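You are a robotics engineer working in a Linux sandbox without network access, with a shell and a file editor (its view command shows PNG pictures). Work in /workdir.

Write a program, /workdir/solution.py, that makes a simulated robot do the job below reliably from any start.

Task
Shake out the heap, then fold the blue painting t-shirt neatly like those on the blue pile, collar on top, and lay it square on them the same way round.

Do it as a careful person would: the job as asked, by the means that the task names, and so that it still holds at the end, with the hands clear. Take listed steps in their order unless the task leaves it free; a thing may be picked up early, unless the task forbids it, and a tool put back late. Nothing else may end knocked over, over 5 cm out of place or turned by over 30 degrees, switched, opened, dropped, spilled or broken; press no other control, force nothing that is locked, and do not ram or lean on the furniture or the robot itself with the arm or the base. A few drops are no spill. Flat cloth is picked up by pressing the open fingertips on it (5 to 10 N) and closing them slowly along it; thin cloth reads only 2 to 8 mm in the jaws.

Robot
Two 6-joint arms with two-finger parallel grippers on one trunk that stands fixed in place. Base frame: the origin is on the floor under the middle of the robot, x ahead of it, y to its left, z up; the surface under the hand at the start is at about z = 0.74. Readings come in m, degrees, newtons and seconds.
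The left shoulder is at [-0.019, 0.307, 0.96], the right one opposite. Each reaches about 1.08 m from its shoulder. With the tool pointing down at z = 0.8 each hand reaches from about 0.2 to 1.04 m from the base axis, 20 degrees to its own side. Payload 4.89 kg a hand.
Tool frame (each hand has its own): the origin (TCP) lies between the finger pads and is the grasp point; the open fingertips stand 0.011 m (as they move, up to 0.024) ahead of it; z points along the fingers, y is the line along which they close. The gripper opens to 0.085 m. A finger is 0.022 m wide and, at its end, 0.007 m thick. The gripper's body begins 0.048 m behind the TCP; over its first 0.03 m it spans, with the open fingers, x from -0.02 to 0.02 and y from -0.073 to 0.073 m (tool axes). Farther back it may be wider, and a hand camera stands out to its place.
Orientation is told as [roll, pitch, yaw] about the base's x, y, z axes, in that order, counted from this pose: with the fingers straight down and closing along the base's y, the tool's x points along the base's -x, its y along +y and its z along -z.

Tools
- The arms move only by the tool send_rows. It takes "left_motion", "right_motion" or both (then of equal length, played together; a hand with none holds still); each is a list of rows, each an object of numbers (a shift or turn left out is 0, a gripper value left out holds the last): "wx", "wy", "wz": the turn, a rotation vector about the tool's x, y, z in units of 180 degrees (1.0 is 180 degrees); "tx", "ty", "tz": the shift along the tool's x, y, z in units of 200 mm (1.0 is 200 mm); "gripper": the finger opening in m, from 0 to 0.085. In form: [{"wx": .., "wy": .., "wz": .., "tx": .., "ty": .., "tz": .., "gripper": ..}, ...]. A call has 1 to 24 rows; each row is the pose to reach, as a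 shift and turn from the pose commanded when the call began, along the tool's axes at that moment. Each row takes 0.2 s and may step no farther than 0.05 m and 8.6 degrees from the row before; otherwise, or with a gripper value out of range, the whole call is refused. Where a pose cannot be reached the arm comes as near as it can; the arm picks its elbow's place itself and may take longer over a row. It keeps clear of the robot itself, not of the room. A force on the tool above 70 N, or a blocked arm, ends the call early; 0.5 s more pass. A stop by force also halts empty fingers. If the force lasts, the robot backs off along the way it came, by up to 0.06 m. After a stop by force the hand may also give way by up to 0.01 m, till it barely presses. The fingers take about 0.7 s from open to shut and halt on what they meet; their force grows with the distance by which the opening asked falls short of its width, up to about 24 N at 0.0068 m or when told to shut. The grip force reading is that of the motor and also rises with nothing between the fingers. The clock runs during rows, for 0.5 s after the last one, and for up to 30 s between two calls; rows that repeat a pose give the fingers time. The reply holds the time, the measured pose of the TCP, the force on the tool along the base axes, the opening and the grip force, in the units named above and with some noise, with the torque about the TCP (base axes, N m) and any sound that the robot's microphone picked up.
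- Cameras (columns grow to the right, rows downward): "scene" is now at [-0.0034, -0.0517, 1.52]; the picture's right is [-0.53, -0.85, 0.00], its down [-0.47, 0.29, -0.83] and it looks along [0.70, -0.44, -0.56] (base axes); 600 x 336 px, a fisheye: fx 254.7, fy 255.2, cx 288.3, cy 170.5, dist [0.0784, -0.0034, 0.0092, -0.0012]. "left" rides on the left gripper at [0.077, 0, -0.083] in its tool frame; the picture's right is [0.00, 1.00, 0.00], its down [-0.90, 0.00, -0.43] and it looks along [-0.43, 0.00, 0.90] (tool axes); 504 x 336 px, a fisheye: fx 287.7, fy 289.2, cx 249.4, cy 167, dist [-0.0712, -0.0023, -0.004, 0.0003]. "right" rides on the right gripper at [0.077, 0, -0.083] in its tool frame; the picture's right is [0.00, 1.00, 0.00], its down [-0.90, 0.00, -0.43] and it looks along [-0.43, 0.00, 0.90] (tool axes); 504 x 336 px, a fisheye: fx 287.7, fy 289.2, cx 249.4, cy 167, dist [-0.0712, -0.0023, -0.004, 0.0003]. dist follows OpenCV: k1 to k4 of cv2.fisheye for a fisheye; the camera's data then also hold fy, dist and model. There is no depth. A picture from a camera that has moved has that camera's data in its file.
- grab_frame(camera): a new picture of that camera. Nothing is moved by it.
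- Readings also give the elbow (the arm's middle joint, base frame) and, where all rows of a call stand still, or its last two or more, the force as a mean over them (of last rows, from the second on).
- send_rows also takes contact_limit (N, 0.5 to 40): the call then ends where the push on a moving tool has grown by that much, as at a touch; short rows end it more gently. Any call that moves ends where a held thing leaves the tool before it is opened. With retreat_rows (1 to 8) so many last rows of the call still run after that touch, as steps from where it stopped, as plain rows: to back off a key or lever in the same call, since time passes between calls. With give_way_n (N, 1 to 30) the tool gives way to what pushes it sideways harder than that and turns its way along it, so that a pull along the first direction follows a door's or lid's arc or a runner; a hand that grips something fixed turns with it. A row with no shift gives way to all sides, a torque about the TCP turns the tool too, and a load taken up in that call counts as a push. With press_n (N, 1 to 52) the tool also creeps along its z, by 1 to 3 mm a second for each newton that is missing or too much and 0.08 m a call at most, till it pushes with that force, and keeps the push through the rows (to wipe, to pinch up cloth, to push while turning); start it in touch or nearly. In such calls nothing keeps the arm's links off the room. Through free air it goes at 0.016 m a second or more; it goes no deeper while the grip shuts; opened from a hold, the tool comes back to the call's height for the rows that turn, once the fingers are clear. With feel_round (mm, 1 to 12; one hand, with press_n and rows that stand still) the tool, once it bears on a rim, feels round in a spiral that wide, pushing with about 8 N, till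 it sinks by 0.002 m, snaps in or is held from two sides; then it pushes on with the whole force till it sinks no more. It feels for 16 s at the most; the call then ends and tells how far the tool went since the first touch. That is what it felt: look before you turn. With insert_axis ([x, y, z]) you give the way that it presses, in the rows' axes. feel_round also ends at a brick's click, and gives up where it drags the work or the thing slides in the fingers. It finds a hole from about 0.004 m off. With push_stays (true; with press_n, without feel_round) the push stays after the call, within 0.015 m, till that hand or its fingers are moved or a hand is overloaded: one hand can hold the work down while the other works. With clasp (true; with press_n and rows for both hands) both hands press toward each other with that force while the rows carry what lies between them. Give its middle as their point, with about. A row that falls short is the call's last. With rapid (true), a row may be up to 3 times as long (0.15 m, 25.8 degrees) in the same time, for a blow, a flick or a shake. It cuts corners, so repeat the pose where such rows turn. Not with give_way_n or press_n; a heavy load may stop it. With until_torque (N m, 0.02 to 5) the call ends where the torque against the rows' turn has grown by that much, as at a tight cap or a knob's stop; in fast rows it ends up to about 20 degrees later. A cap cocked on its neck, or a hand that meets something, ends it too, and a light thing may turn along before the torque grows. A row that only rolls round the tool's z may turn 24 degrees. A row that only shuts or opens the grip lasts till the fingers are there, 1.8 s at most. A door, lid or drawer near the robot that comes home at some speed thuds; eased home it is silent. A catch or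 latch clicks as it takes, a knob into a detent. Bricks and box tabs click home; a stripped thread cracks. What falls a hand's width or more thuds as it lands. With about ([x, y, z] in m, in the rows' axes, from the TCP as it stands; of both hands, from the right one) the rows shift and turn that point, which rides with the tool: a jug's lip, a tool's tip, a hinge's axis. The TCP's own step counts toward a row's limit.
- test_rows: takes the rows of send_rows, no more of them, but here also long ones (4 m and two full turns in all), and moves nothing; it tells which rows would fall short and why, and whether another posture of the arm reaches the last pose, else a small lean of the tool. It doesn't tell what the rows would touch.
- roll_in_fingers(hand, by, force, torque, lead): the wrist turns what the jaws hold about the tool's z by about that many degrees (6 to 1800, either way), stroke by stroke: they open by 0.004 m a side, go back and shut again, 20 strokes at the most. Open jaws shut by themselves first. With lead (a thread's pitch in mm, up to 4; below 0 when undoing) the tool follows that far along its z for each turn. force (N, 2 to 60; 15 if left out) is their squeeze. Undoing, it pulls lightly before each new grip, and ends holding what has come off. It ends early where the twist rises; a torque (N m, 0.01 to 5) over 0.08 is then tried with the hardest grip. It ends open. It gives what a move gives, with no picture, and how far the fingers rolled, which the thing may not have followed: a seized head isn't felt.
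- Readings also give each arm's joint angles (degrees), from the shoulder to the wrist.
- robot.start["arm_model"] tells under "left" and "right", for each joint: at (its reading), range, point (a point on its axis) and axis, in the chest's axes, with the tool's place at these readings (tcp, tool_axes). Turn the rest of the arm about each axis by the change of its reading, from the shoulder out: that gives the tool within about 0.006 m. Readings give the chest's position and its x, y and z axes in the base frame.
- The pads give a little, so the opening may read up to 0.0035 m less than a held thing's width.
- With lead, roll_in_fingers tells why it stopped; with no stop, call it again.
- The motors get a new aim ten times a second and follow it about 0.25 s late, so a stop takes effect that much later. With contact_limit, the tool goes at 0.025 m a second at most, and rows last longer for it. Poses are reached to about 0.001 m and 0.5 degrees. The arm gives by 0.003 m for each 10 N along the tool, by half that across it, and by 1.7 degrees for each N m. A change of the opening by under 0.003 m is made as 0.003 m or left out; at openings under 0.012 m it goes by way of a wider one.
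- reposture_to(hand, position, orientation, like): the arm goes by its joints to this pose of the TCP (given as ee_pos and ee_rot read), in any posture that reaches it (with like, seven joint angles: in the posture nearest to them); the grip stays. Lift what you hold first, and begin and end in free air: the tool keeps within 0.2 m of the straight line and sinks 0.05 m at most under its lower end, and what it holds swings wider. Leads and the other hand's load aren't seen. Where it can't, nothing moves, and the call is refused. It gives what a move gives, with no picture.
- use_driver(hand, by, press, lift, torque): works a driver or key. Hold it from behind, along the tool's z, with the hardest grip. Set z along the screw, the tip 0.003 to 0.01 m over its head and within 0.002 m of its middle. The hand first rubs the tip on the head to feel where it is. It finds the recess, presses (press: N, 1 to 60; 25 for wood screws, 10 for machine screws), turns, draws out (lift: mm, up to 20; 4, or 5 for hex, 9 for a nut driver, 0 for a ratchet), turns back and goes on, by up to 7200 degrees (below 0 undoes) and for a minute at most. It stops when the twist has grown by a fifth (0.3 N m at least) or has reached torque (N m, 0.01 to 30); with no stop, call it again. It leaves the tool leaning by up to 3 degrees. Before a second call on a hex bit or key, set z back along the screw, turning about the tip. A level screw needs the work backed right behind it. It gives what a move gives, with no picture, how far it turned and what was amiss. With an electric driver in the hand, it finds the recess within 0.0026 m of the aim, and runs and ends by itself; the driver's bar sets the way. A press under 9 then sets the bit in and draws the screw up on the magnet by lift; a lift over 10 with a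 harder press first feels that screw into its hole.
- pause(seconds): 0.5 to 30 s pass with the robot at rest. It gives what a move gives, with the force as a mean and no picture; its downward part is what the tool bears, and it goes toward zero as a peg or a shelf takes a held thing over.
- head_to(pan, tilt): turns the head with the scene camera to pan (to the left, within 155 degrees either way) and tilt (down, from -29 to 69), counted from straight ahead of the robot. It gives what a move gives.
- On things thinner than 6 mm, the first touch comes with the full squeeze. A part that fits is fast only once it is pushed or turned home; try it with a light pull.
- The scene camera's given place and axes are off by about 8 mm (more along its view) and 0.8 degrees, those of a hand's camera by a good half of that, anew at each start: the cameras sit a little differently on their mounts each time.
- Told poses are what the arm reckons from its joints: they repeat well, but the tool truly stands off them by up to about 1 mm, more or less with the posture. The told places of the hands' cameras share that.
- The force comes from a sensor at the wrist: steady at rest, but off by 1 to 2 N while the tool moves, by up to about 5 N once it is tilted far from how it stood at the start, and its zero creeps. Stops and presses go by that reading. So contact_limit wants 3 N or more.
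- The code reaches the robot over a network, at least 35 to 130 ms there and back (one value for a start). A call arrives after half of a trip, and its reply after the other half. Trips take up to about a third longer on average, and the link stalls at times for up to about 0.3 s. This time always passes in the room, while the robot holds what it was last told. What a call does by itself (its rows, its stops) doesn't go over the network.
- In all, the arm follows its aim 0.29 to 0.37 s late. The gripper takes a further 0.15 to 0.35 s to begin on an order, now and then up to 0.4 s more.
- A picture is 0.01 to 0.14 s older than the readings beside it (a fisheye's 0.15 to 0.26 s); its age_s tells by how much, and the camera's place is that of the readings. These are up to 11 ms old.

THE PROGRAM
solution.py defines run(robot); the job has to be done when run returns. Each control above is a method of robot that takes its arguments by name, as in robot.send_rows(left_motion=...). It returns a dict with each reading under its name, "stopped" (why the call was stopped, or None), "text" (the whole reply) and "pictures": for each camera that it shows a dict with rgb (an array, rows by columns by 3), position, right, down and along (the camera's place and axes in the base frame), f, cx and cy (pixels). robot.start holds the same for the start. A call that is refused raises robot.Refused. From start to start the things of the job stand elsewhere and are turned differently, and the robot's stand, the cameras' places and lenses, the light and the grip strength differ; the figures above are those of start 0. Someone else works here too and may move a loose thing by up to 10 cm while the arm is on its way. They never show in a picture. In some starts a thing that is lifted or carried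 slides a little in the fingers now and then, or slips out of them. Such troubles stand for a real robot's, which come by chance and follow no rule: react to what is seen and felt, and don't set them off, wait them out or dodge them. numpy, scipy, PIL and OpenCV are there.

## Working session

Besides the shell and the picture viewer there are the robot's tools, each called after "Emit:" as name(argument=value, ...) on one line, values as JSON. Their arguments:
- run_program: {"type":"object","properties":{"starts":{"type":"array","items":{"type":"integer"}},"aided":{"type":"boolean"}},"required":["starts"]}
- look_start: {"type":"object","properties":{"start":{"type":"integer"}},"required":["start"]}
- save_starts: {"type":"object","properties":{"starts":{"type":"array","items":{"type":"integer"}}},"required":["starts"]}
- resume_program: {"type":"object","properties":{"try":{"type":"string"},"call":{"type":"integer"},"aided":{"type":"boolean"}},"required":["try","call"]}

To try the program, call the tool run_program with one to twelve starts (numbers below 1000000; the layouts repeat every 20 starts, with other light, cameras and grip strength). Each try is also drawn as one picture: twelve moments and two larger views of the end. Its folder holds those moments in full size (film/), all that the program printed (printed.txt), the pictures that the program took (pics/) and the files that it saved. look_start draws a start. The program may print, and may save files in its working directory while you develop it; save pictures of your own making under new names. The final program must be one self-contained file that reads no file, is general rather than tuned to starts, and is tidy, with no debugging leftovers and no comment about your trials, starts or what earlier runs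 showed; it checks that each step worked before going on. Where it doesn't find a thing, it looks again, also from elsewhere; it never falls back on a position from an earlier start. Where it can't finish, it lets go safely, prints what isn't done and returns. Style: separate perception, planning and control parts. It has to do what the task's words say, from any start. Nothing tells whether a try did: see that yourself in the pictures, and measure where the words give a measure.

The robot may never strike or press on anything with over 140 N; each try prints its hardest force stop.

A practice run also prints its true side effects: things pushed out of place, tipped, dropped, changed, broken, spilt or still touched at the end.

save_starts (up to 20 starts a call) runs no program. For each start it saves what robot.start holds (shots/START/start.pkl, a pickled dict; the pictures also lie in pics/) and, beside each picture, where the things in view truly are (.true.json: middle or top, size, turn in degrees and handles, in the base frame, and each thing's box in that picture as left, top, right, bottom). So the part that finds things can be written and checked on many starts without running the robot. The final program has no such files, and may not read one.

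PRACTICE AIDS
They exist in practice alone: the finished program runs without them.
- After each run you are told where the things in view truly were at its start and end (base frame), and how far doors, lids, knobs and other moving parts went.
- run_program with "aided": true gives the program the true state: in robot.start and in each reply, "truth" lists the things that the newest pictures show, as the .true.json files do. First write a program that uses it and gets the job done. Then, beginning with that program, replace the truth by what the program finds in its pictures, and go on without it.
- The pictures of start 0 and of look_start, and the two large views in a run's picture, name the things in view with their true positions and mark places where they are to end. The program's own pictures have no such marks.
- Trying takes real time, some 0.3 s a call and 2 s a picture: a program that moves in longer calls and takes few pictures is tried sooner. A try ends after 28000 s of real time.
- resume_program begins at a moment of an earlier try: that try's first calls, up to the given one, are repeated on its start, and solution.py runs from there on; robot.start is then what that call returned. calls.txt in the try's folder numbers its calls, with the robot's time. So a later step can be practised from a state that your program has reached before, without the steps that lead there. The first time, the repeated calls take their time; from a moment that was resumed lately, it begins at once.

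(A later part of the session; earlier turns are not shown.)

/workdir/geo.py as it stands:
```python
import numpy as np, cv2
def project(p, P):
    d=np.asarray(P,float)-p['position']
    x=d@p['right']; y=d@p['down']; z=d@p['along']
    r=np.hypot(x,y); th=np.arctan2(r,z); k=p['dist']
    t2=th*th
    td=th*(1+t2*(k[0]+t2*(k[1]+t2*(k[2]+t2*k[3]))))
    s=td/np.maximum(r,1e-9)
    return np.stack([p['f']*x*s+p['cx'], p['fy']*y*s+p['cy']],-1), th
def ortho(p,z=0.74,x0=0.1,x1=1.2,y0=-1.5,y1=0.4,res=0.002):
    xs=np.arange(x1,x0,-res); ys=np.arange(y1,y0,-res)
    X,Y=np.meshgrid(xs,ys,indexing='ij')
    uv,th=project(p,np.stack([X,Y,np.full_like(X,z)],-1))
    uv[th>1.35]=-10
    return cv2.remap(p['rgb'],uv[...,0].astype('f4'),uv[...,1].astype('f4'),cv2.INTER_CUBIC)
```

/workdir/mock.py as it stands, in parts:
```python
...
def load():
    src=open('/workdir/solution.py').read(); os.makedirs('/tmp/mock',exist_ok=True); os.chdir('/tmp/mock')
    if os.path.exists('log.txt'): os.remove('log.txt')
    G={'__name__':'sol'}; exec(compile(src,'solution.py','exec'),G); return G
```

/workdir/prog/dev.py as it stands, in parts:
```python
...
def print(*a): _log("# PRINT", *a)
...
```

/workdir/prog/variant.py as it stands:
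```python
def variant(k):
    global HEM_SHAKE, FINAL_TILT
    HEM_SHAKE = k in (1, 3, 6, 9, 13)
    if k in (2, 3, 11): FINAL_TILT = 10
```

View /workdir/runs/014_start8/film.png

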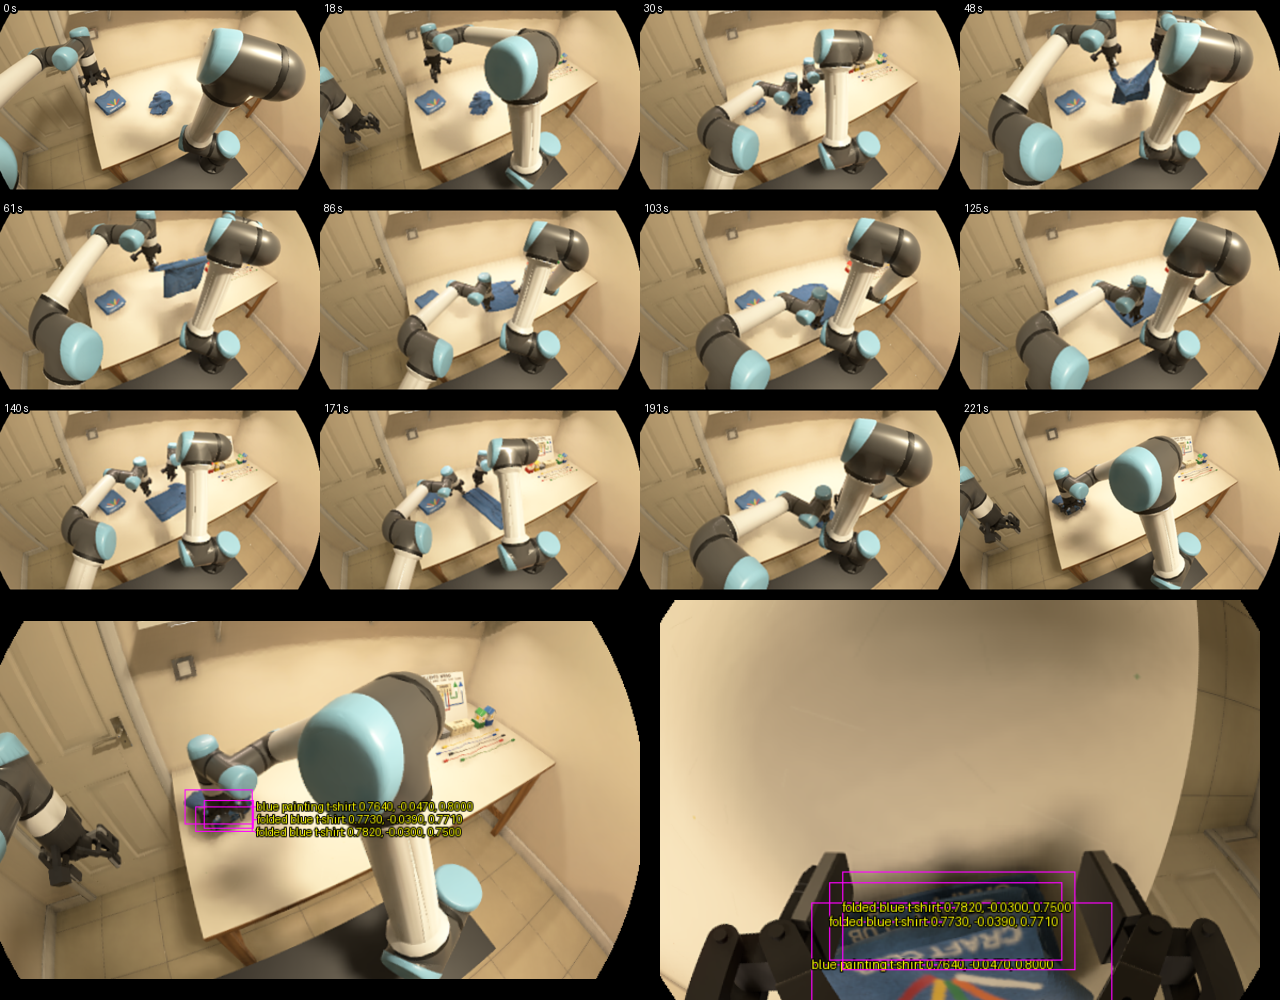

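```bash
cd /workdir && python ov.py 4 0.001 0.36 0.765 014 8:-3,-2 4:-3,-2 9:-3,-2 11:-3,-2 && python dig.py 014 8 4 9 11 | cut -c1-1800
```

```text
== runs/014_start4
  survey@2 <8> {open None} shake_out@27 g3.6,4.0 s=500:2.8 <9> <10> {open .995 .322 .313 T F} shake_out@75 g4.0,4.4 s=325:3.5 <11> {open 1.000 .322 .417 F T} slide@108 <12> {laid .965 .541 -.330 277.363 .326 .407} fold_near_side@124 g4.4,4.4 <13> {laid 1.000 .568 -.317 275.045 .254 .415} fold_far_side@144 g2.0,2.8 <14> {laid 1.000 .559 -.311 271.364 .186 .419} slide@158 <15> {laid .997 .757 -.371 196.295 .184 .423} fold_in_half@171 g0.0,0.0 {!! the cloth is not in the fingers} put_down@177 <16> {laid 1.000 .769 -.372 194.317 .188 .417} fold_in_half@184 g2.0,0.0 {!! the cloth is not in the fingers} put_down@190 <17> {laid 1.000 .781 -.370 194.659 .188 .421} fold_in_half@197 g4.8,2.0 <18> {pile .663 -.058 -14.620 .174 .208 .045} <19> {package .493 -.443 197.500 .186 .214 .955} stack@216 g3.6,3.2 inspect@233 <20> {placed .004 .020 2.000} <21>
== runs/014_start8
  survey@2 <8> <9> {open None} shake_out@29 g2.4,3.5 s=500:2.0 <10> {open .995 .318 .311 F F} shake_out@78 g2.9,3.5 s=325:1.8 <11> {open .965 .324 .431 F T} slide@111 <12> {laid .958 .535 -.308 278.317 .324 .433} fold_near_side@125 g4.8,3.5 <13> {laid .847 .558 -.296 279.406 .238 .439} fold_far_side@140 g2.4,2.4 <14> {laid 1.000 .543 -.293 278.727 .178 .441} slide@154 <15> {laid 1.000 .761 -.370 195.682 .178 .445} fold_in_half@167 g0.0,0.0 {!! the cloth is not in the fingers} put_down@173 <16> {laid 1.000 .770 -.367 195.682 .180 .441} fold_in_half@180 g2.0,3.3 <17> {pile .770 -.040 20.108 .174 .206 .048} <18> {package .448 -.458 196.699 .184 .226 .961} stack@199 g4.0,3.3 inspect@219 <19> {placed .014 .004 4.000} <20>
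== runs/014_start9
  survey@2 <8> {open None} shake_out@28 g2.3,3.5 s=450:3.4 <9> <10> {open .987 .322 .307 T F} shake_out@67 g3.5,2.7 s=327:3.7 <11> {open .898 .328 .421 F T} slide@103 <12> {laid .854 .540 -.332 277.364 .330 .411} fold_near_side@120 g4.3,3.9 <13> {laid 1.000 .569 -.317 277.363 .246 .421} fold_far_side@137 g1.6,1.6 <14> {laid 1.000 .551 -.314 276.000 .194 .425} slide@154 <15> {laid 1.000 .760 -.364 197.317 .190 .433} fold_in_half@167 g0.0,0.0 {!! the cloth is not in the fingers} put_down@174 <16> {laid .992 .769 -.363 196.363 .194 .427} fold_in_half@181 g1.6,1.6 <17> {pile .656 -.064 10.668 .174 .206 .055} <18> {package .486 -.440 194.300 .206 .214 .943} stack@201 g0.0,1.6 {!! the cloth is not in the fingers} put_down@208 <19> {pile .656 -.064 11.116 .174 .206 .055} <20> {package .487 -.439 193.260 .210 .214 .925} stack@216 g2.0,3.5 inspect@234 <21> {placed .017 .020 .000} <22>
== runs/014_start11
  survey@2 <8> {open None} shake_out@25 g3.2,3.6 s=450:2.2 <9> <10> {open .995 .322 .301 T F} shake_out@68 g3.2,3.2 s=323:3.9 <11> {open .993 .318 .421 F T} slide@99 <12> {laid .984 .545 -.331 276.341 .322 .411} fold_near_side@112 g3.6,3.6 <13> {laid .932 .573 -.295 274.232 .252 .441} fold_far_side@131 g2.1,1.7 <14> {laid .916 .562 -.299 272.593 .190 .439} slide@147 <15> {laid .925 .756 -.369 196.914 .190 .443} fold_in_half@159 g0.0,0.0 {!! the cloth is not in the fingers} put_down@166 <16> {laid .921 .765 -.365 196.636 .194 .437} fold_in_half@172 g0.0,0.8 {!! the cloth is not in the fingers} put_down@177 <17> {laid .913 .772 -.363 196.636 .194 .439} fold_in_half@183 g3.2,2.7 <18> {pile .660 -.034 -4.864 .174 .207 .047} <19> {package .443 -.453 200.459 .190 .234 .892} stack@201 g0.4,5.3 {!! the cloth is not in the fingers} put_down@208 <20> {pile .658 -.034 -4.261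 .174 .208 .047} <21> {package .446 -.455 200.882 .190 .230 .907} stack@216 g2.7,5.3 inspect@233 <22> {placed -.003 -.009 -6.000} <23>
```

View /workdir/view/s.png

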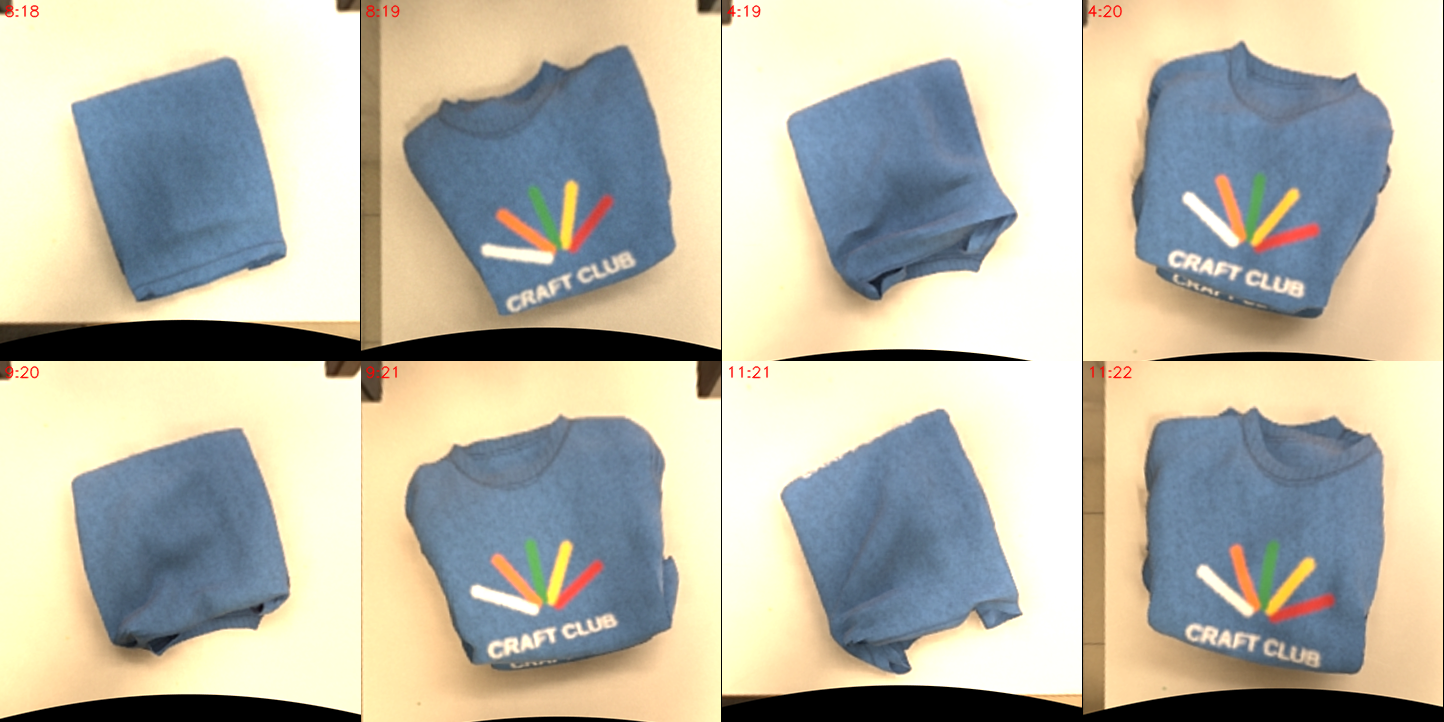

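```bash
cd /workdir && ls runs | grep 013; grep -n "def plan_half_fold" -A22 old/prog_013/2_planning.py; grep -n "def plan_carry" -A30 old/prog_013/2_planning.py; cat old/prog_013/variant.py; grep -n "def fold_in_half" -A60 old/prog_013/4_job.py
```

```text
013_start0
013_start1
013_start11
013_start13
013_start2
013_start3
013_start4
013_start5
013_start6
013_start7
013_start8
013_start9
205:def plan_half_fold(strip, length):
206-    """Tracks that bring the shoulders over to the hem, leaving a package of that length."""
207-    grip = strip.length - HALF_FOLD_BITE
208-    landing = 2 * length - grip + HALF_FOLD_SLACK
209-    reach = strip.width / 2 - CORNER_INSET
210-    return {hand: arc(strip.frame.at(-side * reach, grip), strip.frame.at(-side * reach, landing),
211-                      strip.frame.heading, landing=0.015, steps=10) for hand, side in SIDES.items()}
212-
213-
214-def plan_carry(package, floor, pile):
215-    """Tracks that lift a package off a floor by its open end and lay it on the pile, fold first."""
216-    hang = package.length - CARRY_BITE
217-    source = package.frame.moved(0, -package.length / 2)
218-    target = pile.frame.moved(0, -package.length / 2)
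219-    target = Frame(target.origin, wrap(target.heading, source.heading))
220-    clear = pile.height + hang + 0.04
221-    stations = [(source, hang, floor + 0.008), (source, 0.72 * hang, floor + 0.62 * hang), (source, 0.1 * hang, clear),
222-                (target, 0.0, clear), (target, 0.06 * hang, pile.height + 0.97 * hang),
223-                (target, 0.4 * hang, pile.height + 0.82 * hang), (target, 0.77 * hang, pile.height + 0.47 * hang),
224-                (target, hang, pile.height + 0.014)]
225-    reach = package.width / 2 - CORNER_INSET
226-    return {hand: [(frame.at(side * reach, v), height, frame.heading) for frame, v, height in stations]
227-            for hand, side in SIDES.items()}
214:def plan_carry(package, floor, pile):
215-    """Tracks that lift a package off a floor by its open end and lay it on the pile, fold first."""
216-    hang = package.length - CARRY_BITE
217-    source = package.frame.moved(0, -package.length / 2)
218-    target = pile.frame.moved(0, -package.length / 2)
219-    target = Frame(target.origin, wrap(target.heading, source.heading))
220-    clear = pile.height + hang + 0.04
221-    stations = [(source, hang, floor + 0.008), (source, 0.72 * hang, floor + 0.62 * hang), (source, 0.1 * hang, clear),
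222-                (target, 0.0, clear), (target, 0.06 * hang, pile.height + 0.97 * hang),
223-                (target, 0.4 * hang, pile.height + 0.82 * hang), (target, 0.77 * hang, pile.height + 0.47 * hang),
224-                (target, hang, pile.height + 0.014)]
225-    reach = package.width / 2 - CORNER_INSET
226-    return {hand: [(frame.at(side * reach, v), height, frame.heading) for frame, v, height in stations]
227-            for hand, side in SIDES.items()}
228-
229-
def variant(k):
    pass
137:    def fold_in_half(self, strip):
138-        """Folds the shoulders down onto the hem; returns the package and the camera that saw it."""
139-        strip = self.slide(strip, HALF_FOLD_FRAME)
140-        length = min(self.eyes.pile.length, strip.length / 2 + 0.008)
141-        self.fold(plan_half_fold(strip, length), 0.035)
142-        patch = self.eyes.shirt(strip.frame.at(0, length / 2), 0.26, 0.02, PACKAGE_HEIGHT)
143-        package = measure_folded(patch, PACKAGE_HEIGHT)
144-        if package is None:
145-            raise Setback("the fold in half did not bring the front on top")
146-        note("package", package.frame.origin, package.frame.heading, package.width, package.length, package.fill)
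147-        return package, patch.camera
148-
149-    def stack(self, package, seen_by):
150-        """Carries the package by its open end onto the pile."""
151-        self.eyes.find_pile(self.eyes.pile.frame.origin, self.eyes.pile.height)
152-        pile = self.eyes.pile
153-        note("pile", pile.frame.origin, pile.frame.heading, pile.width, pile.length, pile.height, self.eyes.mount)
154-        spots = orient(plan_carry(package, 0.0, pile))
155-        self.hands.pinch({hand: way[0] for hand, way in spots.items()}, 0.035)
156-        self.hands.go({hand: way[1:] for hand, way in spots.items()})
157-        self.lay_off(pile)
158-        camera = self.eyes.camera(pile.frame.origin, 0.28, 0.03)
159-        placed = follow_print(seen_by, package, camera, pile.frame, pile.height + PACKAGE_HEIGHT)
160-        note("placed", placed and (pile.frame.local(placed.origin), placed.heading - pile.frame.heading))
161-
162-    def lay_off(self, pile):
163-        self.hands.release()
164-
165-    def put_down(self):
166-        """Lays down whatever the hands still hold, clear of the pile, and lets go."""
167-        hands = self.hands
168-        holders = [hand for hand in hands.holding if hands.gap(hand) >= EMPTY_GAP]
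169-        hands.holding = set(holders)
170-        if len(holders) == 1 and hands.spot(holders[0])[2] > 0.1:
171-            hand, = holders
172-            if hand == "right":
173-                hands.travel({"left": PARKED}, OPEN)
174-            else:
175-                hands.travel({"right": np.array([0.45, -0.75, 0.35, 0.0])}, OPEN)
176-            track = [(hands.spot(hand)[:2], 0.5), ((0.42, -0.42), 0.5), ((0.66, -0.36), 0.03)]
177-            hands.go({hand: [np.array([*place, height, hands.spot(hand)[3]]) for place, height in track]})
178-        hands.holding = set(HANDS)
179-        hands.release()
180-
181-
182-def run(robot):
183-    job = Job(robot)
184-    try:
185-        job.do()
186-    except (Setback, robot.Refused) as trouble:
187-        job.put_down()
188-        print("Not done:", trouble)
```

```bash
cd /workdir && python dig.py 013 | cut -c1-1500 | sed -e 's/.*fold_in_half@/fold_in_half@/' | cut -c1-600; pip list 2>/dev/null | head -40; nproc; which gcc cc g++ clang
```

```text
== runs/013_start0
  survey@2 <8> shake_out@19 g4.0,4.0 s=399:0.9 EXTRA {'left hand out of reach, approached as far as the arm can': 'row 2 (row 2: the arm would meet {PRINT Looking again: a hand fell short of its aim} put_down@46 <9> <10> shake_out@54 g4.0,3.5 s=463:1.0 <11> <12> flatten@85 <13> {collar .299 .577 -.501 .003 .182 .000 .200} g0.0 g3.5 g4.0 <14> flatten@116 <15> {collar .279 .574 -.500 .005 .178 -.000 .196} g4.5 g4.5 g4.0 <16> flatten@144 <17> {collar .336 .545 -.524 -.016 .148 -.000 .192} g2.5 <18> shake_out@164 g4.5,4.5 s=468:1.1 <19> <20> flatten@199 <21> {collar .245 .582 -.516 -.006 .210 .000
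== runs/013_start1
fold_in_half@162 g0.0,6.8 {PRINT Looking again: the cloth is not in the fingers} put_down@172 <19> shake_out@178 g0.0,2.9 {PRINT Looking again: the cloth is not in the fingers} put_down@188 <20> shake_out@195 g2.1,4.0 s=493:1.7 {time limit}
== runs/013_start2
  survey@2 <8> shake_out@18 g4.1,2.7 s=399:1.0 EXTRA {'left hand out of reach, approached as far as the arm can': 'row 2 (row 2: the arm would meet {PRINT Looking again: a hand fell short of its aim} put_down@46 <9> <10> <11> <12> <13> <14> {PRINT Looking again: the shirt is not to be seen} put_down@60 <15> <16> <17> <18> <19> <20> {PRINT Looking again: the shirt is not to be seen} put_down@74 <21> <22> <23> <24> <25> <26> {PRINT Looking again: the shirt is not to be seen} put_down@87 <27> <28> <29> <30> <31> <32> {PRINT Looking again: the shirt is not to be seen} put_down@100 <33> <34> <35> <
== runs/013_start3
fold_in_half@142 g0.0,3.6 {PRINT Looking again: the cloth is not in the fingers} put_down@150 <17> shake_out@156 g0.0,2.9 {PRINT Looking again: the cloth is not in the fingers} put_down@163 <18> shake_out@170 g0.0,3.2 {PRINT Looking again: the cloth is not in the fingers} put_down@177 <19> shake_out@184 g0.0,4.7 {PRINT Looking again: the cloth is not in the fingers} put_down@194 <20> shake_out@201 g0.0,4.0 {PRINT Looking again: the cloth is not in the fingers} put_down@208 <21> shake_out@215 g0.0,4.7 {PRINT Looking again: the cloth is not in the fingers} put_down@222 <22> shake_out@230 {time l
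== runs/013_start4
fold_in_half@168 g0.8,6.4 {PRINT Looking again: the cloth is not in the fingers} put_down@183 <18> shake_out@190 g2.8,2.0 s=258:1.0 <19> shake_out@216 g3.2,3.6 s=402:-0.0 {time limit}
== runs/013_start5
  survey@2 <8> shake_out@18 g4.1,3.6 s=422:0.8 <9> <10> flatten@61 <11> {collar .303 .556 -.513 .017 .157 -.000 .152} g3.2 g3.6 g3.6 <12> flatten@88 <13> {collar .334 .509 -.530 .004 .107 -.000 .144} g2.0 <14> shake_out@104 g4.1,4.1 s=462:1.2 <15> <16> flatten@137 <17> {collar .398 .614 -.483 .041 .238 .000 .276} g3.2 g3.2 g3.2 <18> flatten@164 <19> {collar .364 .615 -.549 -.025 .236 .000 .268} g3.2 g3.2 g3.2 <20> flatten@192 <21> {collar .412 .616 -.483 .036 .231 .000 .268} g3.2 g3.2 g3.2 <22> shake_out@219 g3.2,3.2 {time limit}
== runs/013_start6
fold_in_half@142 g1.7,4.4 <16> {package .680 -.392 6.016 .170 .198 .963} <17> {pile .789 -.120 3.652 .174 .208 .037 -.002 .005 .002 -.003 .002 .004} stack@167 g4.4,6.8 <18> {placed -.018 .001 4.000}
== runs/013_start7
fold_in_half@167 g4.4,4.4 <19> {package .663 -.399 6.563 .172 .184 .932} <20> {pile .702 -.057 2.436 .178 .207 .025 .000 -.005 -.003 .002 .006 .000} stack@191 g2.0,4.4 <21> {placed .008 .017 -4.000}
== runs/013_start8
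fold_in_half@149 g4.8,3.5 <18> {package .695 -.394 2.337 .170 .190 .957} <19> {pile .770 -.040 20.247 .178 .203 .033 -.002 .000 -.000 -.004 .001 .003} stack@173 g4.4,4.0 <20> {placed None}
== runs/013_start9
fold_in_half@173 g1.2,5.5 <18> {package .673 -.391 4.066 .174 .172 .953} <19> {pile .656 -.065 11.310 .174 .204 .027 -.005 -.002 -.000 -.000 .000 .002} stack@196 g7.0,6.2 <20> {placed -.008 .017 .000}
== runs/013_start11
  survey@2 <8> shake_out@18 g2.3,3.6 s=428:0.9 <9> <10> shake_out@56 g3.2,4.8 s=504:1.8 <11> flatten@89 <12> {collar .356 .536 -.513 -.008 .188 .000 .192} g3.2 g3.2 g3.2 <13> flatten@115 <14> {collar .339 .537 -.514 -.004 .180 -.000 .168} g4.8 g3.2 g3.6 <15> flatten@144 <16> {collar .317 .538 -.514 -.003 .182 -.000 .172} g3.2 g3.2 g3.6 <17> shake_out@170 g2.3,2.7 EXTRA {'left hand out of reach, approached as far as the arm can': 'row 2 (row 2: the arm would meet {PRINT Looking again: a hand fell short of its aim} put_down@184 <18> <19> shake_out@192 g4.0,4.0 s=437:1.4 <20> <21> shake_out@223 g
== runs/013_start13
  survey@2 <8> shake_out@20 g3.6,3.1 s=420:1.1 <9> <10> shake_out@62 g3.9,3.6 s=451:1.7 <11> flatten@92 <12> {collar .344 .558 -.537 .026 .152 .000 .130} g3.6 g3.1 g3.6 <13> flatten@121 <14> {collar .321 .566 -.539 .030 .141 .000 .108} g3.1 g3.6 g3.6 <15> flatten@150 <16> {collar .291 .568 -.534 .027 .142 -.000 .114} g0.0 g2.3 <17> shake_out@178 EXTRA {'left hand out of reach, approached as far as the arm can': 'row 5 (row 5: the arm would meet {PRINT Looking again: a hand fell short of its aim} put_down@180 <18> shake_out@185 EXTRA {'left hand out of reach, approached as far as the arm can': 
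2which: no gcc in (/usr/local/sbin:/usr/local/bin:/usr/sbin:/usr/bin:/sbin:/bin)
which: no cc in (/usr/local/sbin:/usr/local/bin:/usr/sbin:/usr/bin:/sbin:/bin)
which: no g++ in (/usr/local/sbin:/usr/local/bin:/usr/sbin:/usr/bin:/sbin:/bin)
which: no clang in (/usr/local/sbin:/usr/local/bin:/usr/sbin:/usr/bin:/sbin:/bin)
```

```bash
cd /workdir && python ov.py 4 0.001 0.34 0.775 013 6:16,18 7:19,21 8:18,20 9:18,20
```

```text
(no output)
```

View /workdir/view/s.png

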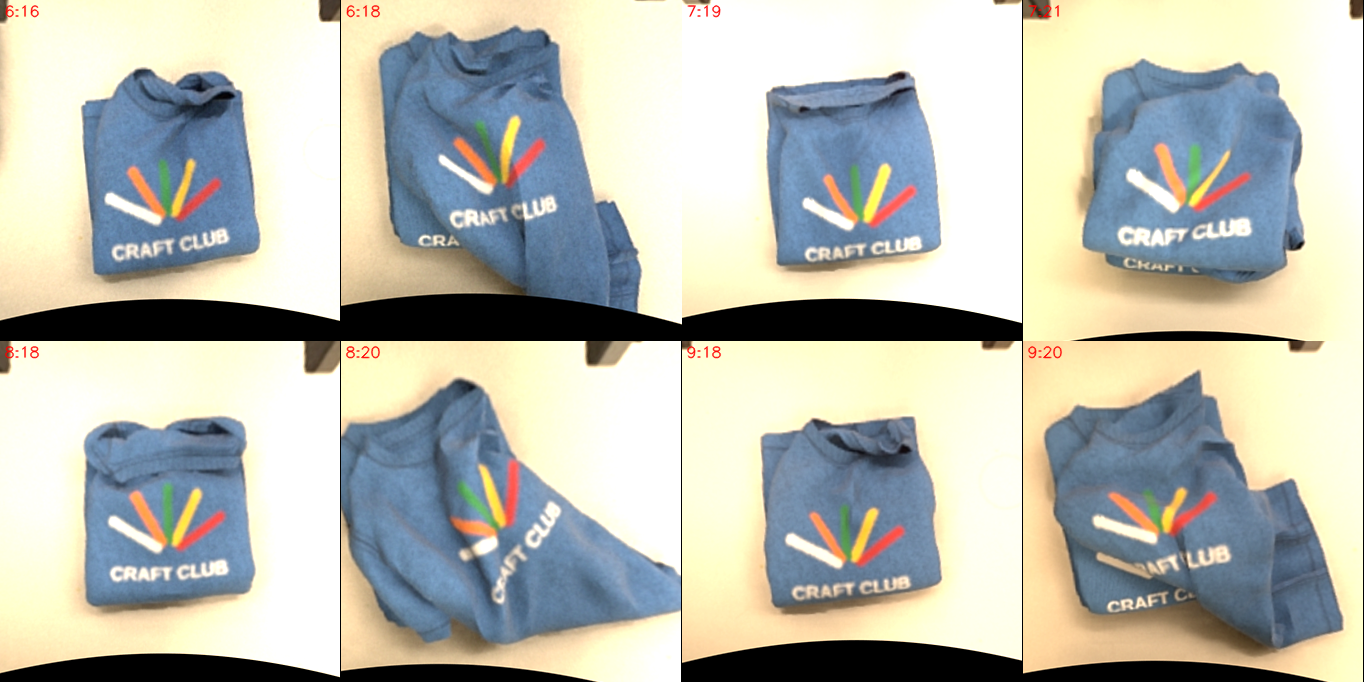

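```bash
cd /workdir && python ov.py 4 0.0016 0.58 0.745 014 8:12,13,14,16 3:11,12,13,14 4:12,13,14,17 && python dig.py 014 3 | cut -c1-700
```

```text
== runs/014_start3
  survey@2 <8> {open None} shake_out@28 g4.0,3.6 s=500:2.1 <9> <10> {open .987 .322 .307 F F} shake_out@79 g3.6,3.2 s=325:3.4 <11> {open .943 .326 .431 F T} slide@113 <12> {laid .947 .523 -.308 280.023 .326 .437} fold_near_side@126 g3.6,4.0 <13> {laid 1.000 .543 -.300 281.317 .246 .443} fold_far_side@141 g2.2,2.5 <14> {laid 1.000 .531 -.297 280.767 .184 .443} slide@158 <15> {laid 1.000 .753 -.374 195.682 .182 .445} fold_in_half@170 g1.4,2.9 EXTRA {'left hand out of reach, approached as far as the arm can': 'row 18 (row 18: the arm would me {!! a hand fell short of its aim} put_down@180 <16> {laid .921 .543 -.432 193.636 .200 .227} <17> {open None} shake_out@188 g3.2,4.0 s=288:2.1 <18> {open 
```

View /workdir/view/s.png

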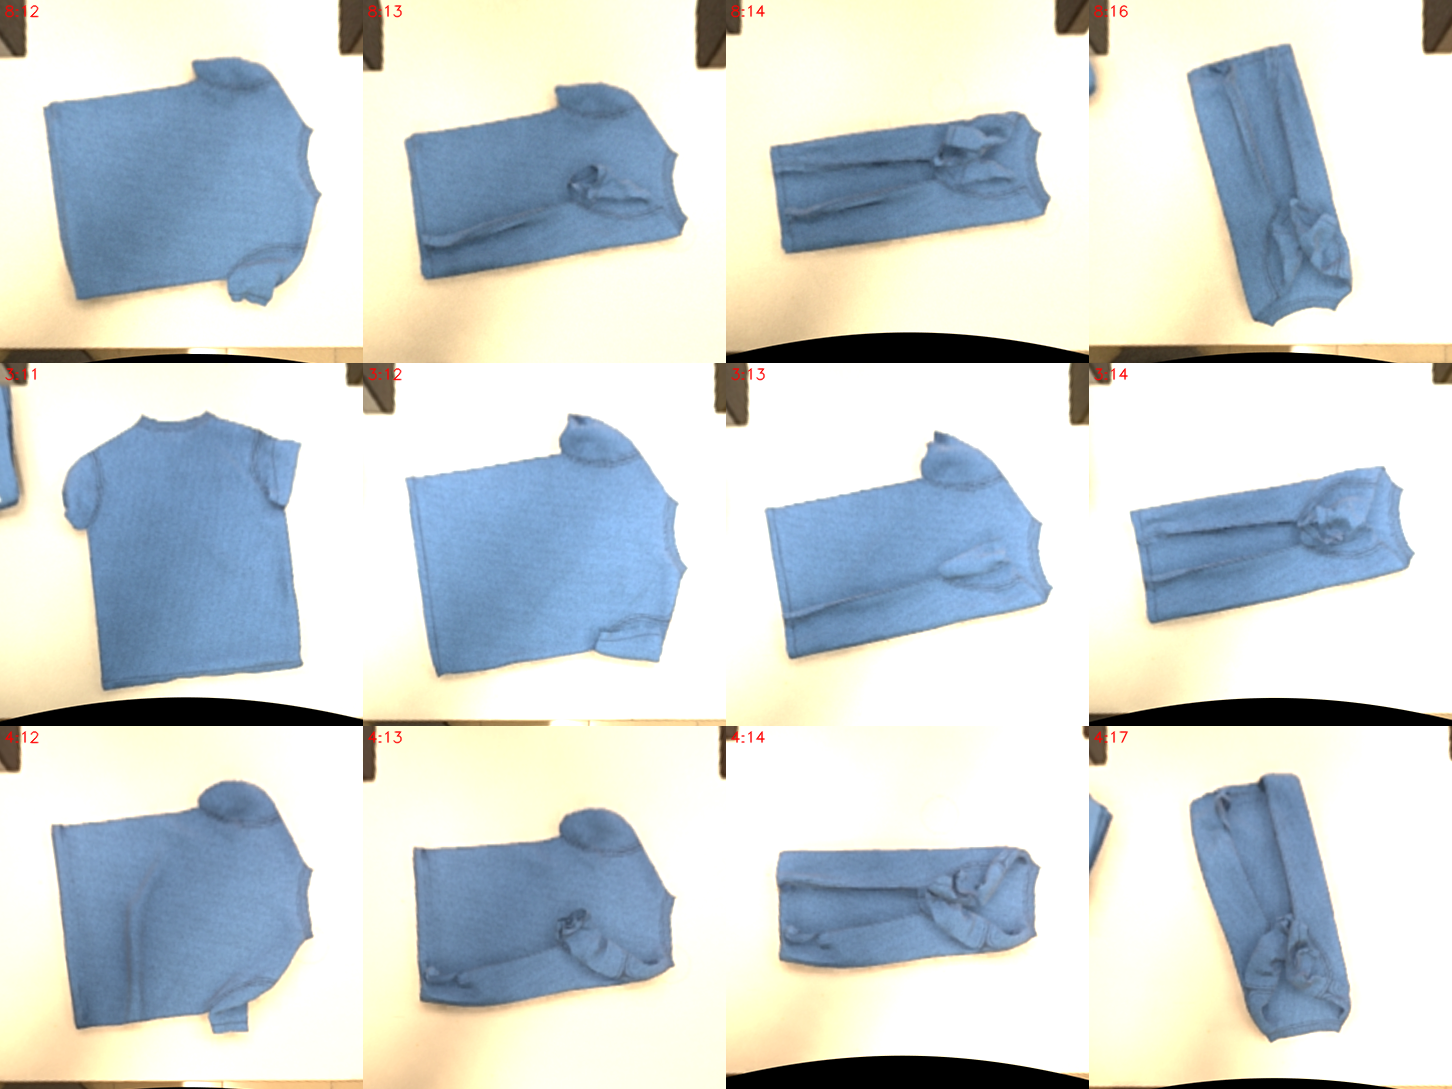

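```bash
cd /workdir && for k in 0 1 2 3 4 5 6 7 8 9 11 13; do echo -n "$k: "; grep -A1 "^   snap" runs/014_start$k/log.txt | grep -o "snap [0-9]*\|top [0-9.]*" | paste - - | awk '$2>9{printf "%s:%.0f ", $2, ($4-0.74)*1000}'; echo; done; python - <<'E'
import json,glob
t=json.load(open(sorted(glob.glob('/workdir/shots/8/pics/*scene*.true.json'))[0]))
T=t['things'] if isinstance(t,dict) else t
for x in T:
    if 'shirt' in x['name']: print(x)
E
cat kin.py; cat m2.py; cat mock.py
```

```text
0: 10:33 11:33 12:33 13:33 14:39 15:39 16:41 17:41 18:41 
1: 10:33 11:33 12:26 13:28 14:38 15:42 16:37 17:37 18:37 19:82 20:82 
2: 10:31 11:35 12:35 13:36 14:48 15:46 16:46 17:38 18:38 19:57 
3: 10:27 11:34 12:28 13:27 14:42 15:42 16:42 17:42 18:51 19:33 
4: 10:30 11:33 12:32 13:35 14:45 15:45 16:45 17:45 18:45 19:45 20:88 21:88 
5: 10:31 11:31 12:28 13:29 14:30 15:47 16:39 17:38 18:52 19:52 20:41 
6: 10:26 11:26 12:26 13:30 14:39 15:38 16:55 17:55 18:38 
7: 10:29 11:29 12:29 13:45 14:42 15:42 16:39 17:39 18:45 
8: 10:34 11:29 12:29 13:30 14:43 15:38 16:38 17:35 18:35 19:82 20:82 
9: 10:37 11:29 12:28 13:44 14:40 15:40 16:40 17:46 18:46 19:43 20:43 21:82 22:82 
11: 10:34 11:38 12:37 13:38 14:43 15:43 16:43 17:43 18:43 19:43 20:40 21:40 22:84 23:84 
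13: 10:38 11:36 12:25 13:40 14:43 15:43 16:43 17:43 18:43 19:43 20:43 21:43 22:43 23:43 24:43 25:43 26:43 27:43 
{'name': 'blue painting t-shirt', 'centre': [0.592, -0.39, 0.772], 'corners': [[0.493, -0.354, 0.742], [0.663, -0.488, 0.744], [0.694, -0.439, 0.744], [0.545, -0.272, 0.748]], 'top_z': 0.851, 'own_corners': [[0.671, -0.384, 0.741], [0.599, -0.393, 0.741], [0.543, -0.291, 0.741], [0.647, -0.466, 0.741]], 'lies_open': 0.2, 'neck': [0.508, -0.366, 0.745], 'box': [279, 150, 325, 197]}
{'name': 'folded blue t-shirt', 'centre': [0.773, -0.039, 0.771], 'size': [0.189, 0.229, 0.021], 'yaw': -70.0, 'tilt': 0, 'foot_top_z': [0.761, 0.782], 'box': [178, 148, 237, 194]}
{'name': 'folded blue t-shirt', 'centre': [0.782, -0.03, 0.75], 'size': [0.189, 0.229, 0.021], 'yaw': -72.0, 'tilt': 0, 'foot_top_z': [0.738, 0.762], 'box': [178, 170, 236, 197]}
import pickle, numpy as np
from scipy.spatial.transform import Rotation as Rot
S=pickle.load(open('/workdir/shots/0/start.pkl','rb')); M=S['arm_model']; CH=np.array([0,0,0.96])
DOWN = np.diag([-1.0, 1.0, -1.0])
def ori(roll=0, pitch=0, yaw=0):
    return Rot.from_euler('xyz', [roll, pitch, yaw], degrees=True).as_matrix() @ DOWN
def frame(z, y):
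    z=np.array(z,float); z/=np.linalg.norm(z); y=np.array(y,float); y-=z*(y@z); y/=np.linalg.norm(y)
    return np.stack([np.cross(y,z),y,z],1)
IDX=[0,1,3,4,5,6]
def rv(a,t):
    K=np.array([[0,-a[2],a[1]],[a[2],0,-a[0]],[-a[1],a[0],0]]); return np.eye(3)+np.sin(t)*K+(1-np.cos(t))*K@K
def fk(h,q):
    m=M[h]; R=np.eye(3); t=np.zeros(3); pts=[]; axs=[]
    for k,i in enumerate(IDX):
        a=np.array(m['axis'][i]); a=a/np.linalg.norm(a); p=np.array(m['point'][i])
        pts.append(R@p+t+CH); axs.append(R@a)
        Ri=rv(a,np.radians(q[k]-m['at'][i])); t=R@(p-Ri@p)+t; R=R@Ri
    return R@np.array(m['tcp'])+t+CH, R@np.array(m['tool_axes']).T, np.array(pts), np.array(axs)
def ik(h,p,R,q,it=40):
    q=np.array(q,float); rg=np.array(M[h]['range'])[IDX]
    for _ in range(it):
        p0,R0,pts,axs=fk(h,q)
        e=np.r_[p-p0,0.3*Rot.from_matrix(R@R0.T).as_rotvec()]
        if np.linalg.norm(e)<2e-4: break
        J=np.vstack([np.cross(axs,p0-pts).T,0.3*axs.T])
        d=np.degrees(J.T@np.linalg.solve(J@J.T+1e-4*np.eye(6),e)); d*=min(1,10/np.abs(d).max())
        q=np.clip(q+d,rg[:,0],rg[:,1])
    return q,np.linalg.norm(e)
def home(h): return np.array(M[h]['at'])[IDX]
def track(h,ways,q=None,verbose=True):
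    q=home(h) if q is None else q; worst=0
    for p,R in ways:
        p=np.array(p,float); p0,R0,_,_=fk(h,q); w=Rot.from_matrix(R0.T@R).as_rotvec()
        n=int(max(np.linalg.norm(p-p0)/0.05,np.linalg.norm(w)/0.15))+1; e=0; j6=[]
        for i in range(1,n+1):
            q,ei=ik(h,p0+(p-p0)*i/n,R0@Rot.from_rotvec(w*i/n).as_matrix(),q); e=max(e,ei); j6.append(q[4])
        worst=max(worst,e)
        if verbose: print(h,p,'q',q.round(),'err',round(e,3),'j6',round(min(j6)),round(max(j6)),'elbow',fk(h,q)[2][2].round(2))
    return q,worst
if __name__=='__main__':
    track('left',[([0.4,0.25,1.1],frame([0.15,-1,0],[1,0,0])),([0.42,-0.31,0.97],frame([0.3,-1,0],[1,0.3,0]))])
    track('left',[([0.4,-0.05,1.1],frame([0.6,-1,0],[1,0,0])),([0.42,-0.31,0.97],frame([0.5,-1,0],[1,0.3,0]))])
    for lean in (0,20,30,45):
        out=[]
        for x in (0.35,0.4,0.5,0.6,0.7,0.8,0.9):
            q=home('left'); last=None
            for y in np.arange(0.1,-0.8,-0.01):
                d=np.array([x-0.06,y-0.42,0]); d/=np.linalg.norm(d); a=np.radians(lean)
                R=Rot.from_rotvec(np.cross([0,0,-1],d)*a).as_matrix()@ori()
                q,e=ik('left',np.array([x,y,0.76]),R,q,100)
                if e<1e-3 and q[2]>10: last=y
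            out.append((x,round(float(last),2)))
        print(lean,out)
import mock, numpy as np, sys, json, glob, types
G=mock.load(); globals().update({k:v for k,v in G.items() if not k.startswith('_') and k!='print'})
class M(mock.Mock):
    taut=0.43
    def rep(s):
        r=super().rep(); 
        pl,pr=np.array(r['left_ee_pos']),np.array(r['right_ee_pos']); d=pl-pr; n=np.linalg.norm(d)
        r['right_mean force']=list(d/n*max(0,(n-s.taut)*100)); r['left_mean force']=[-v for v in r['right_mean force']]; r['stopped']=None
        return r
def laid(frame,width,length,face_up=False):
    L=types.SimpleNamespace(frame=frame,width=width,length=length,face_up=face_up)
    L.hem_corner=lambda side: np.array([side*width/2,0.0]); L.hem_at=lambda u:0
    L.sleeve_tip=lambda side: np.array([side*(width/2+0.078),0.305])
    u,v=frame.local(CHART); L.patch=types.SimpleNamespace(mask=(abs(u)<width/2)&(v>0)&(v<length))
    return L
def step(name,f):
    t=R.t
    try: f()
    except (Setback,mock.Refused) as e: print('   !!',name,repr(e))
    print('  ',name,round(R.t-t,1))
def piles():
    for k in range(20):
        T=[t for f in glob.glob(f'/workdir/shots/{k}/pics/*.true.json') for t in json.load(open(f))['things'] if 'folded' in t['name']]
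        if T: p=max(T,key=lambda t:t['centre'][2]); yield k,Folded(Frame(p['centre'][:2],p['yaw']+90),0.176,0.218,0.04,1)
def look(fr): E.picture(fr.at(0,0.21),0.46,0.11)
if __name__=='__main__':
    R=M(0); J=Job(R); H=J.hands; E=J.eyes
    for taut in (0.39,0.43,0.48):
        R.taut=taut; E.picture((0.59,-0.38),0.46,0.11)
        step(f'shake {taut}',lambda:J.shake_out(Hold([np.array([0.545,-0.29]),np.array([0.648,-0.47])],0.3,LAY_ENDS['any']),True))
    R.taut=0.285
    for up in (False,True):
        fr=Frame((0.43,-0.51),0); look(fr)
        step(f'hem {up}',lambda:J.shake_out(plan_hem_hold(laid(fr,0.315,0.29,up),0.016),True))
        fr=Frame(LAY_ENDS['away' if up else 'toward'].origin+[0.01,-0.145],LAY_ENDS['away' if up else 'toward'].heading+180); look(fr)
        step('slide',lambda:J.slide(laid(fr,0.315,0.43),SIDE_FOLD_FRAME)); look(fr)
        step(f'hem again',lambda:J.shake_out(plan_hem_hold(laid(fr,0.315,0.43,False),0.016),True))
    look(SIDE_FOLD_FRAME)
    step('side1',lambda:H.carry(plan_side_fold(laid(SIDE_FOLD_FRAME,0.315,0.43),-1,0.092,0.008))); look(SIDE_FOLD_FRAME)
    step('side2',lambda:H.carry(plan_side_fold(laid(SIDE_FOLD_FRAME,0.315,0.43),1,0.092,0.008))); look(SIDE_FOLD_FRAME)
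    step('slide',lambda:J.slide(laid(SIDE_FOLD_FRAME,0.184,0.43),HALF_FOLD_FRAME)); look(HALF_FOLD_FRAME)
    tr=plan_half_fold(laid(HALF_FOLD_FRAME,0.184,0.43),0.224,0.008); print({h:(t[0].round(2),tool_pose(h,t[0])[1][2].round(2)) for h,t in tr.items()})
    step('half',lambda:H.carry(tr))
    pk=Folded(HALF_FOLD_FRAME.moved(0,0.318),0.184,0.224,0.02,1)
    for k,pile in piles():
        E.picture(pk.frame.origin,0.28,0.03)
        tr=plan_carry(pk,pile,0.012)
        step(f'carry {k} {[t[-1][3] for t in tr.values()]}',lambda:H.carry(tr)); E.picture(pile.frame.origin,0.28,0.03); E.picture(pile.frame.origin,0.1,0.2)
import sys, pickle, numpy as np, os
from scipy.spatial.transform import Rotation as Rot
import kin
class Refused(Exception): pass
def segdist(a,b,c,d):
    t=np.linspace(0,1,12)[:,None]; A=a+(b-a)*t; B=c+(d-c)*t
    return np.linalg.norm(A[:,None]-B[None],axis=2).min()
def caps(h,q):
    p,R,pts,ax=kin.fk(h,q); s=ax[1]*np.sign(ax[1]@(pts[1]-pts[0]))
    sh=pts[0]+s*0.138; el=pts[2]; elo=el+s*0.131
    w2=pts[4]; w3=w2+ax[4]*(ax[4]@(pts[5]-w2))
    return {'upper':(sh,elo,0.06),'elbow':(el-s*0.04,elo+s*0.04,0.06),'fore':(el,pts[3],0.045),'w1':(pts[3],w2,0.05),'w2':(w2-(w3-w2)*0.35,w3,0.042),'w3':(w3-R[:,2]*0.04,p-R[:,2]*0.13,0.047),
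            'grip':(p-R[:,2]*0.07+R[:,1]*0.045,p-R[:,2]*0.07-R[:,1]*0.045,0.028),'cam':(p-R[:,2]*0.09,p-R[:,2]*0.09+R[:,0]*0.08,0.022)}
class Mock:
    Refused=Refused
    def __init__(s,k,truth=None):
        s.start=pickle.load(open(f'/workdir/shots/{k}/start.pkl','rb')); s.truth=truth; s.t=0; s.n=0
        s.q={h:np.array(s.start[h+'_joint angles'])[kin.IDX] for h in ('left','right')}; s.g={'left':.085,'right':.085}
        if truth: s.start['truth']=truth(s)
    def rep(s):
        r=dict(s.start); r['time_s']=s.t; r['pictures']={}; r.pop('arm_model')
        for h in s.q:
            p,R,_,_=kin.fk(h,s.q[h]); r[h+'_ee_pos']=[round(float(v),4) for v in p]; r[h+'_ee_rot']=[round(float(v),2) for v in Rot.from_matrix(R@kin.DOWN.T).as_euler('xyz',degrees=True)]
            r[h+'_joint angles']=[round(float(v),1) for v in np.insert(s.q[h],2,0)]; r[h+'_finger_gap']=max(s.g[h],0.003)
        if s.truth: r['truth']=s.truth(s)
        return r
    def send_rows(s,left_motion=None,right_motion=None,rapid=False,**kw):
        s.n+=1; M={h:m for h,m in (('left',left_motion),('right',right_motion)) if m}; P={h:kin.fk(h,s.q[h])[:2] for h in M}; msg={}
        n=len(next(iter(M.values()))); assert all(len(m)==n for m in M.values()) and n<=24
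        prev={h:(np.zeros(3),np.eye(3)) for h in M}
        for i in range(n):
            for h,m in M.items():
                r=m[i]; t=np.array([r.get(k,0) for k in ('tx','ty','tz')])*0.2; W=Rot.from_rotvec(np.array([r.get(k,0) for k in ('wx','wy','wz')])*np.pi).as_matrix()
                f=3 if rapid else 1
                if np.linalg.norm(t-prev[h][0])>0.05*f+1e-6 or np.degrees(Rot.from_matrix(prev[h][1].T@W).magnitude())>8.6*f: raise Refused(f'step too long {h} row {i}')
                prev[h]=(t,W); p,R=P[h]
                s.q[h],e=kin.ik(h,p+R@t,R@W,s.q[h]); s.g[h]=r.get('gripper',s.g[h])
                if e>0.001: msg[h+' short']=(i,round(e,3),s.q[h].round())
                if min(abs(s.q[h][4]),180-abs(s.q[h][4]))<20: msg[h+' wrist singular']=(i,s.q[h].round())
            C={h:caps(h,s.q[h]) for h in s.q}
            for a,A in C['left'].items():
                for b,B in C['right'].items():
                    d=segdist(A[0],A[1],B[0],B[1])-A[2]-B[2]
                    if d<0.025 and d<msg.get('close',(9,))[0]: msg['close']=(round(d,3),a,b,i)
            for h in C:
                for a,A in C[h].items():
                    for e in A[:2]:
                        if e[0]>0.28 and e[2]-A[2]<0.75: msg[h+' low']=(a,i,round(e[2]-A[2],3))
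                        if e[0]+A[2]>0.84 and e[2]+A[2]>1.33 or e[0]+A[2]>1.04: msg[h+' shelf/wall']=(a,i,e.round(2))
        if msg: print('call',s.n,'t',round(s.t,1),{h:kin.fk(h,s.q[h])[0].round(2) for h in M},msg)
        s.t+=n*0.2+0.6
        return s.rep()
    def grab_frame(s,camera): return {'pictures':{camera:s.start['pictures'][camera]},'text':'','stopped':None}
    def head_to(s,**k): return s.rep()
    def pause(s,seconds): s.t+=seconds; return s.rep()
def load():
    src=open('/workdir/solution.py').read(); os.makedirs('/tmp/mock',exist_ok=True); os.chdir('/tmp/mock')
    if os.path.exists('log.txt'): os.remove('log.txt')
    G={'__name__':'sol'}; exec(compile(src,'solution.py','exec'),G); return G
```

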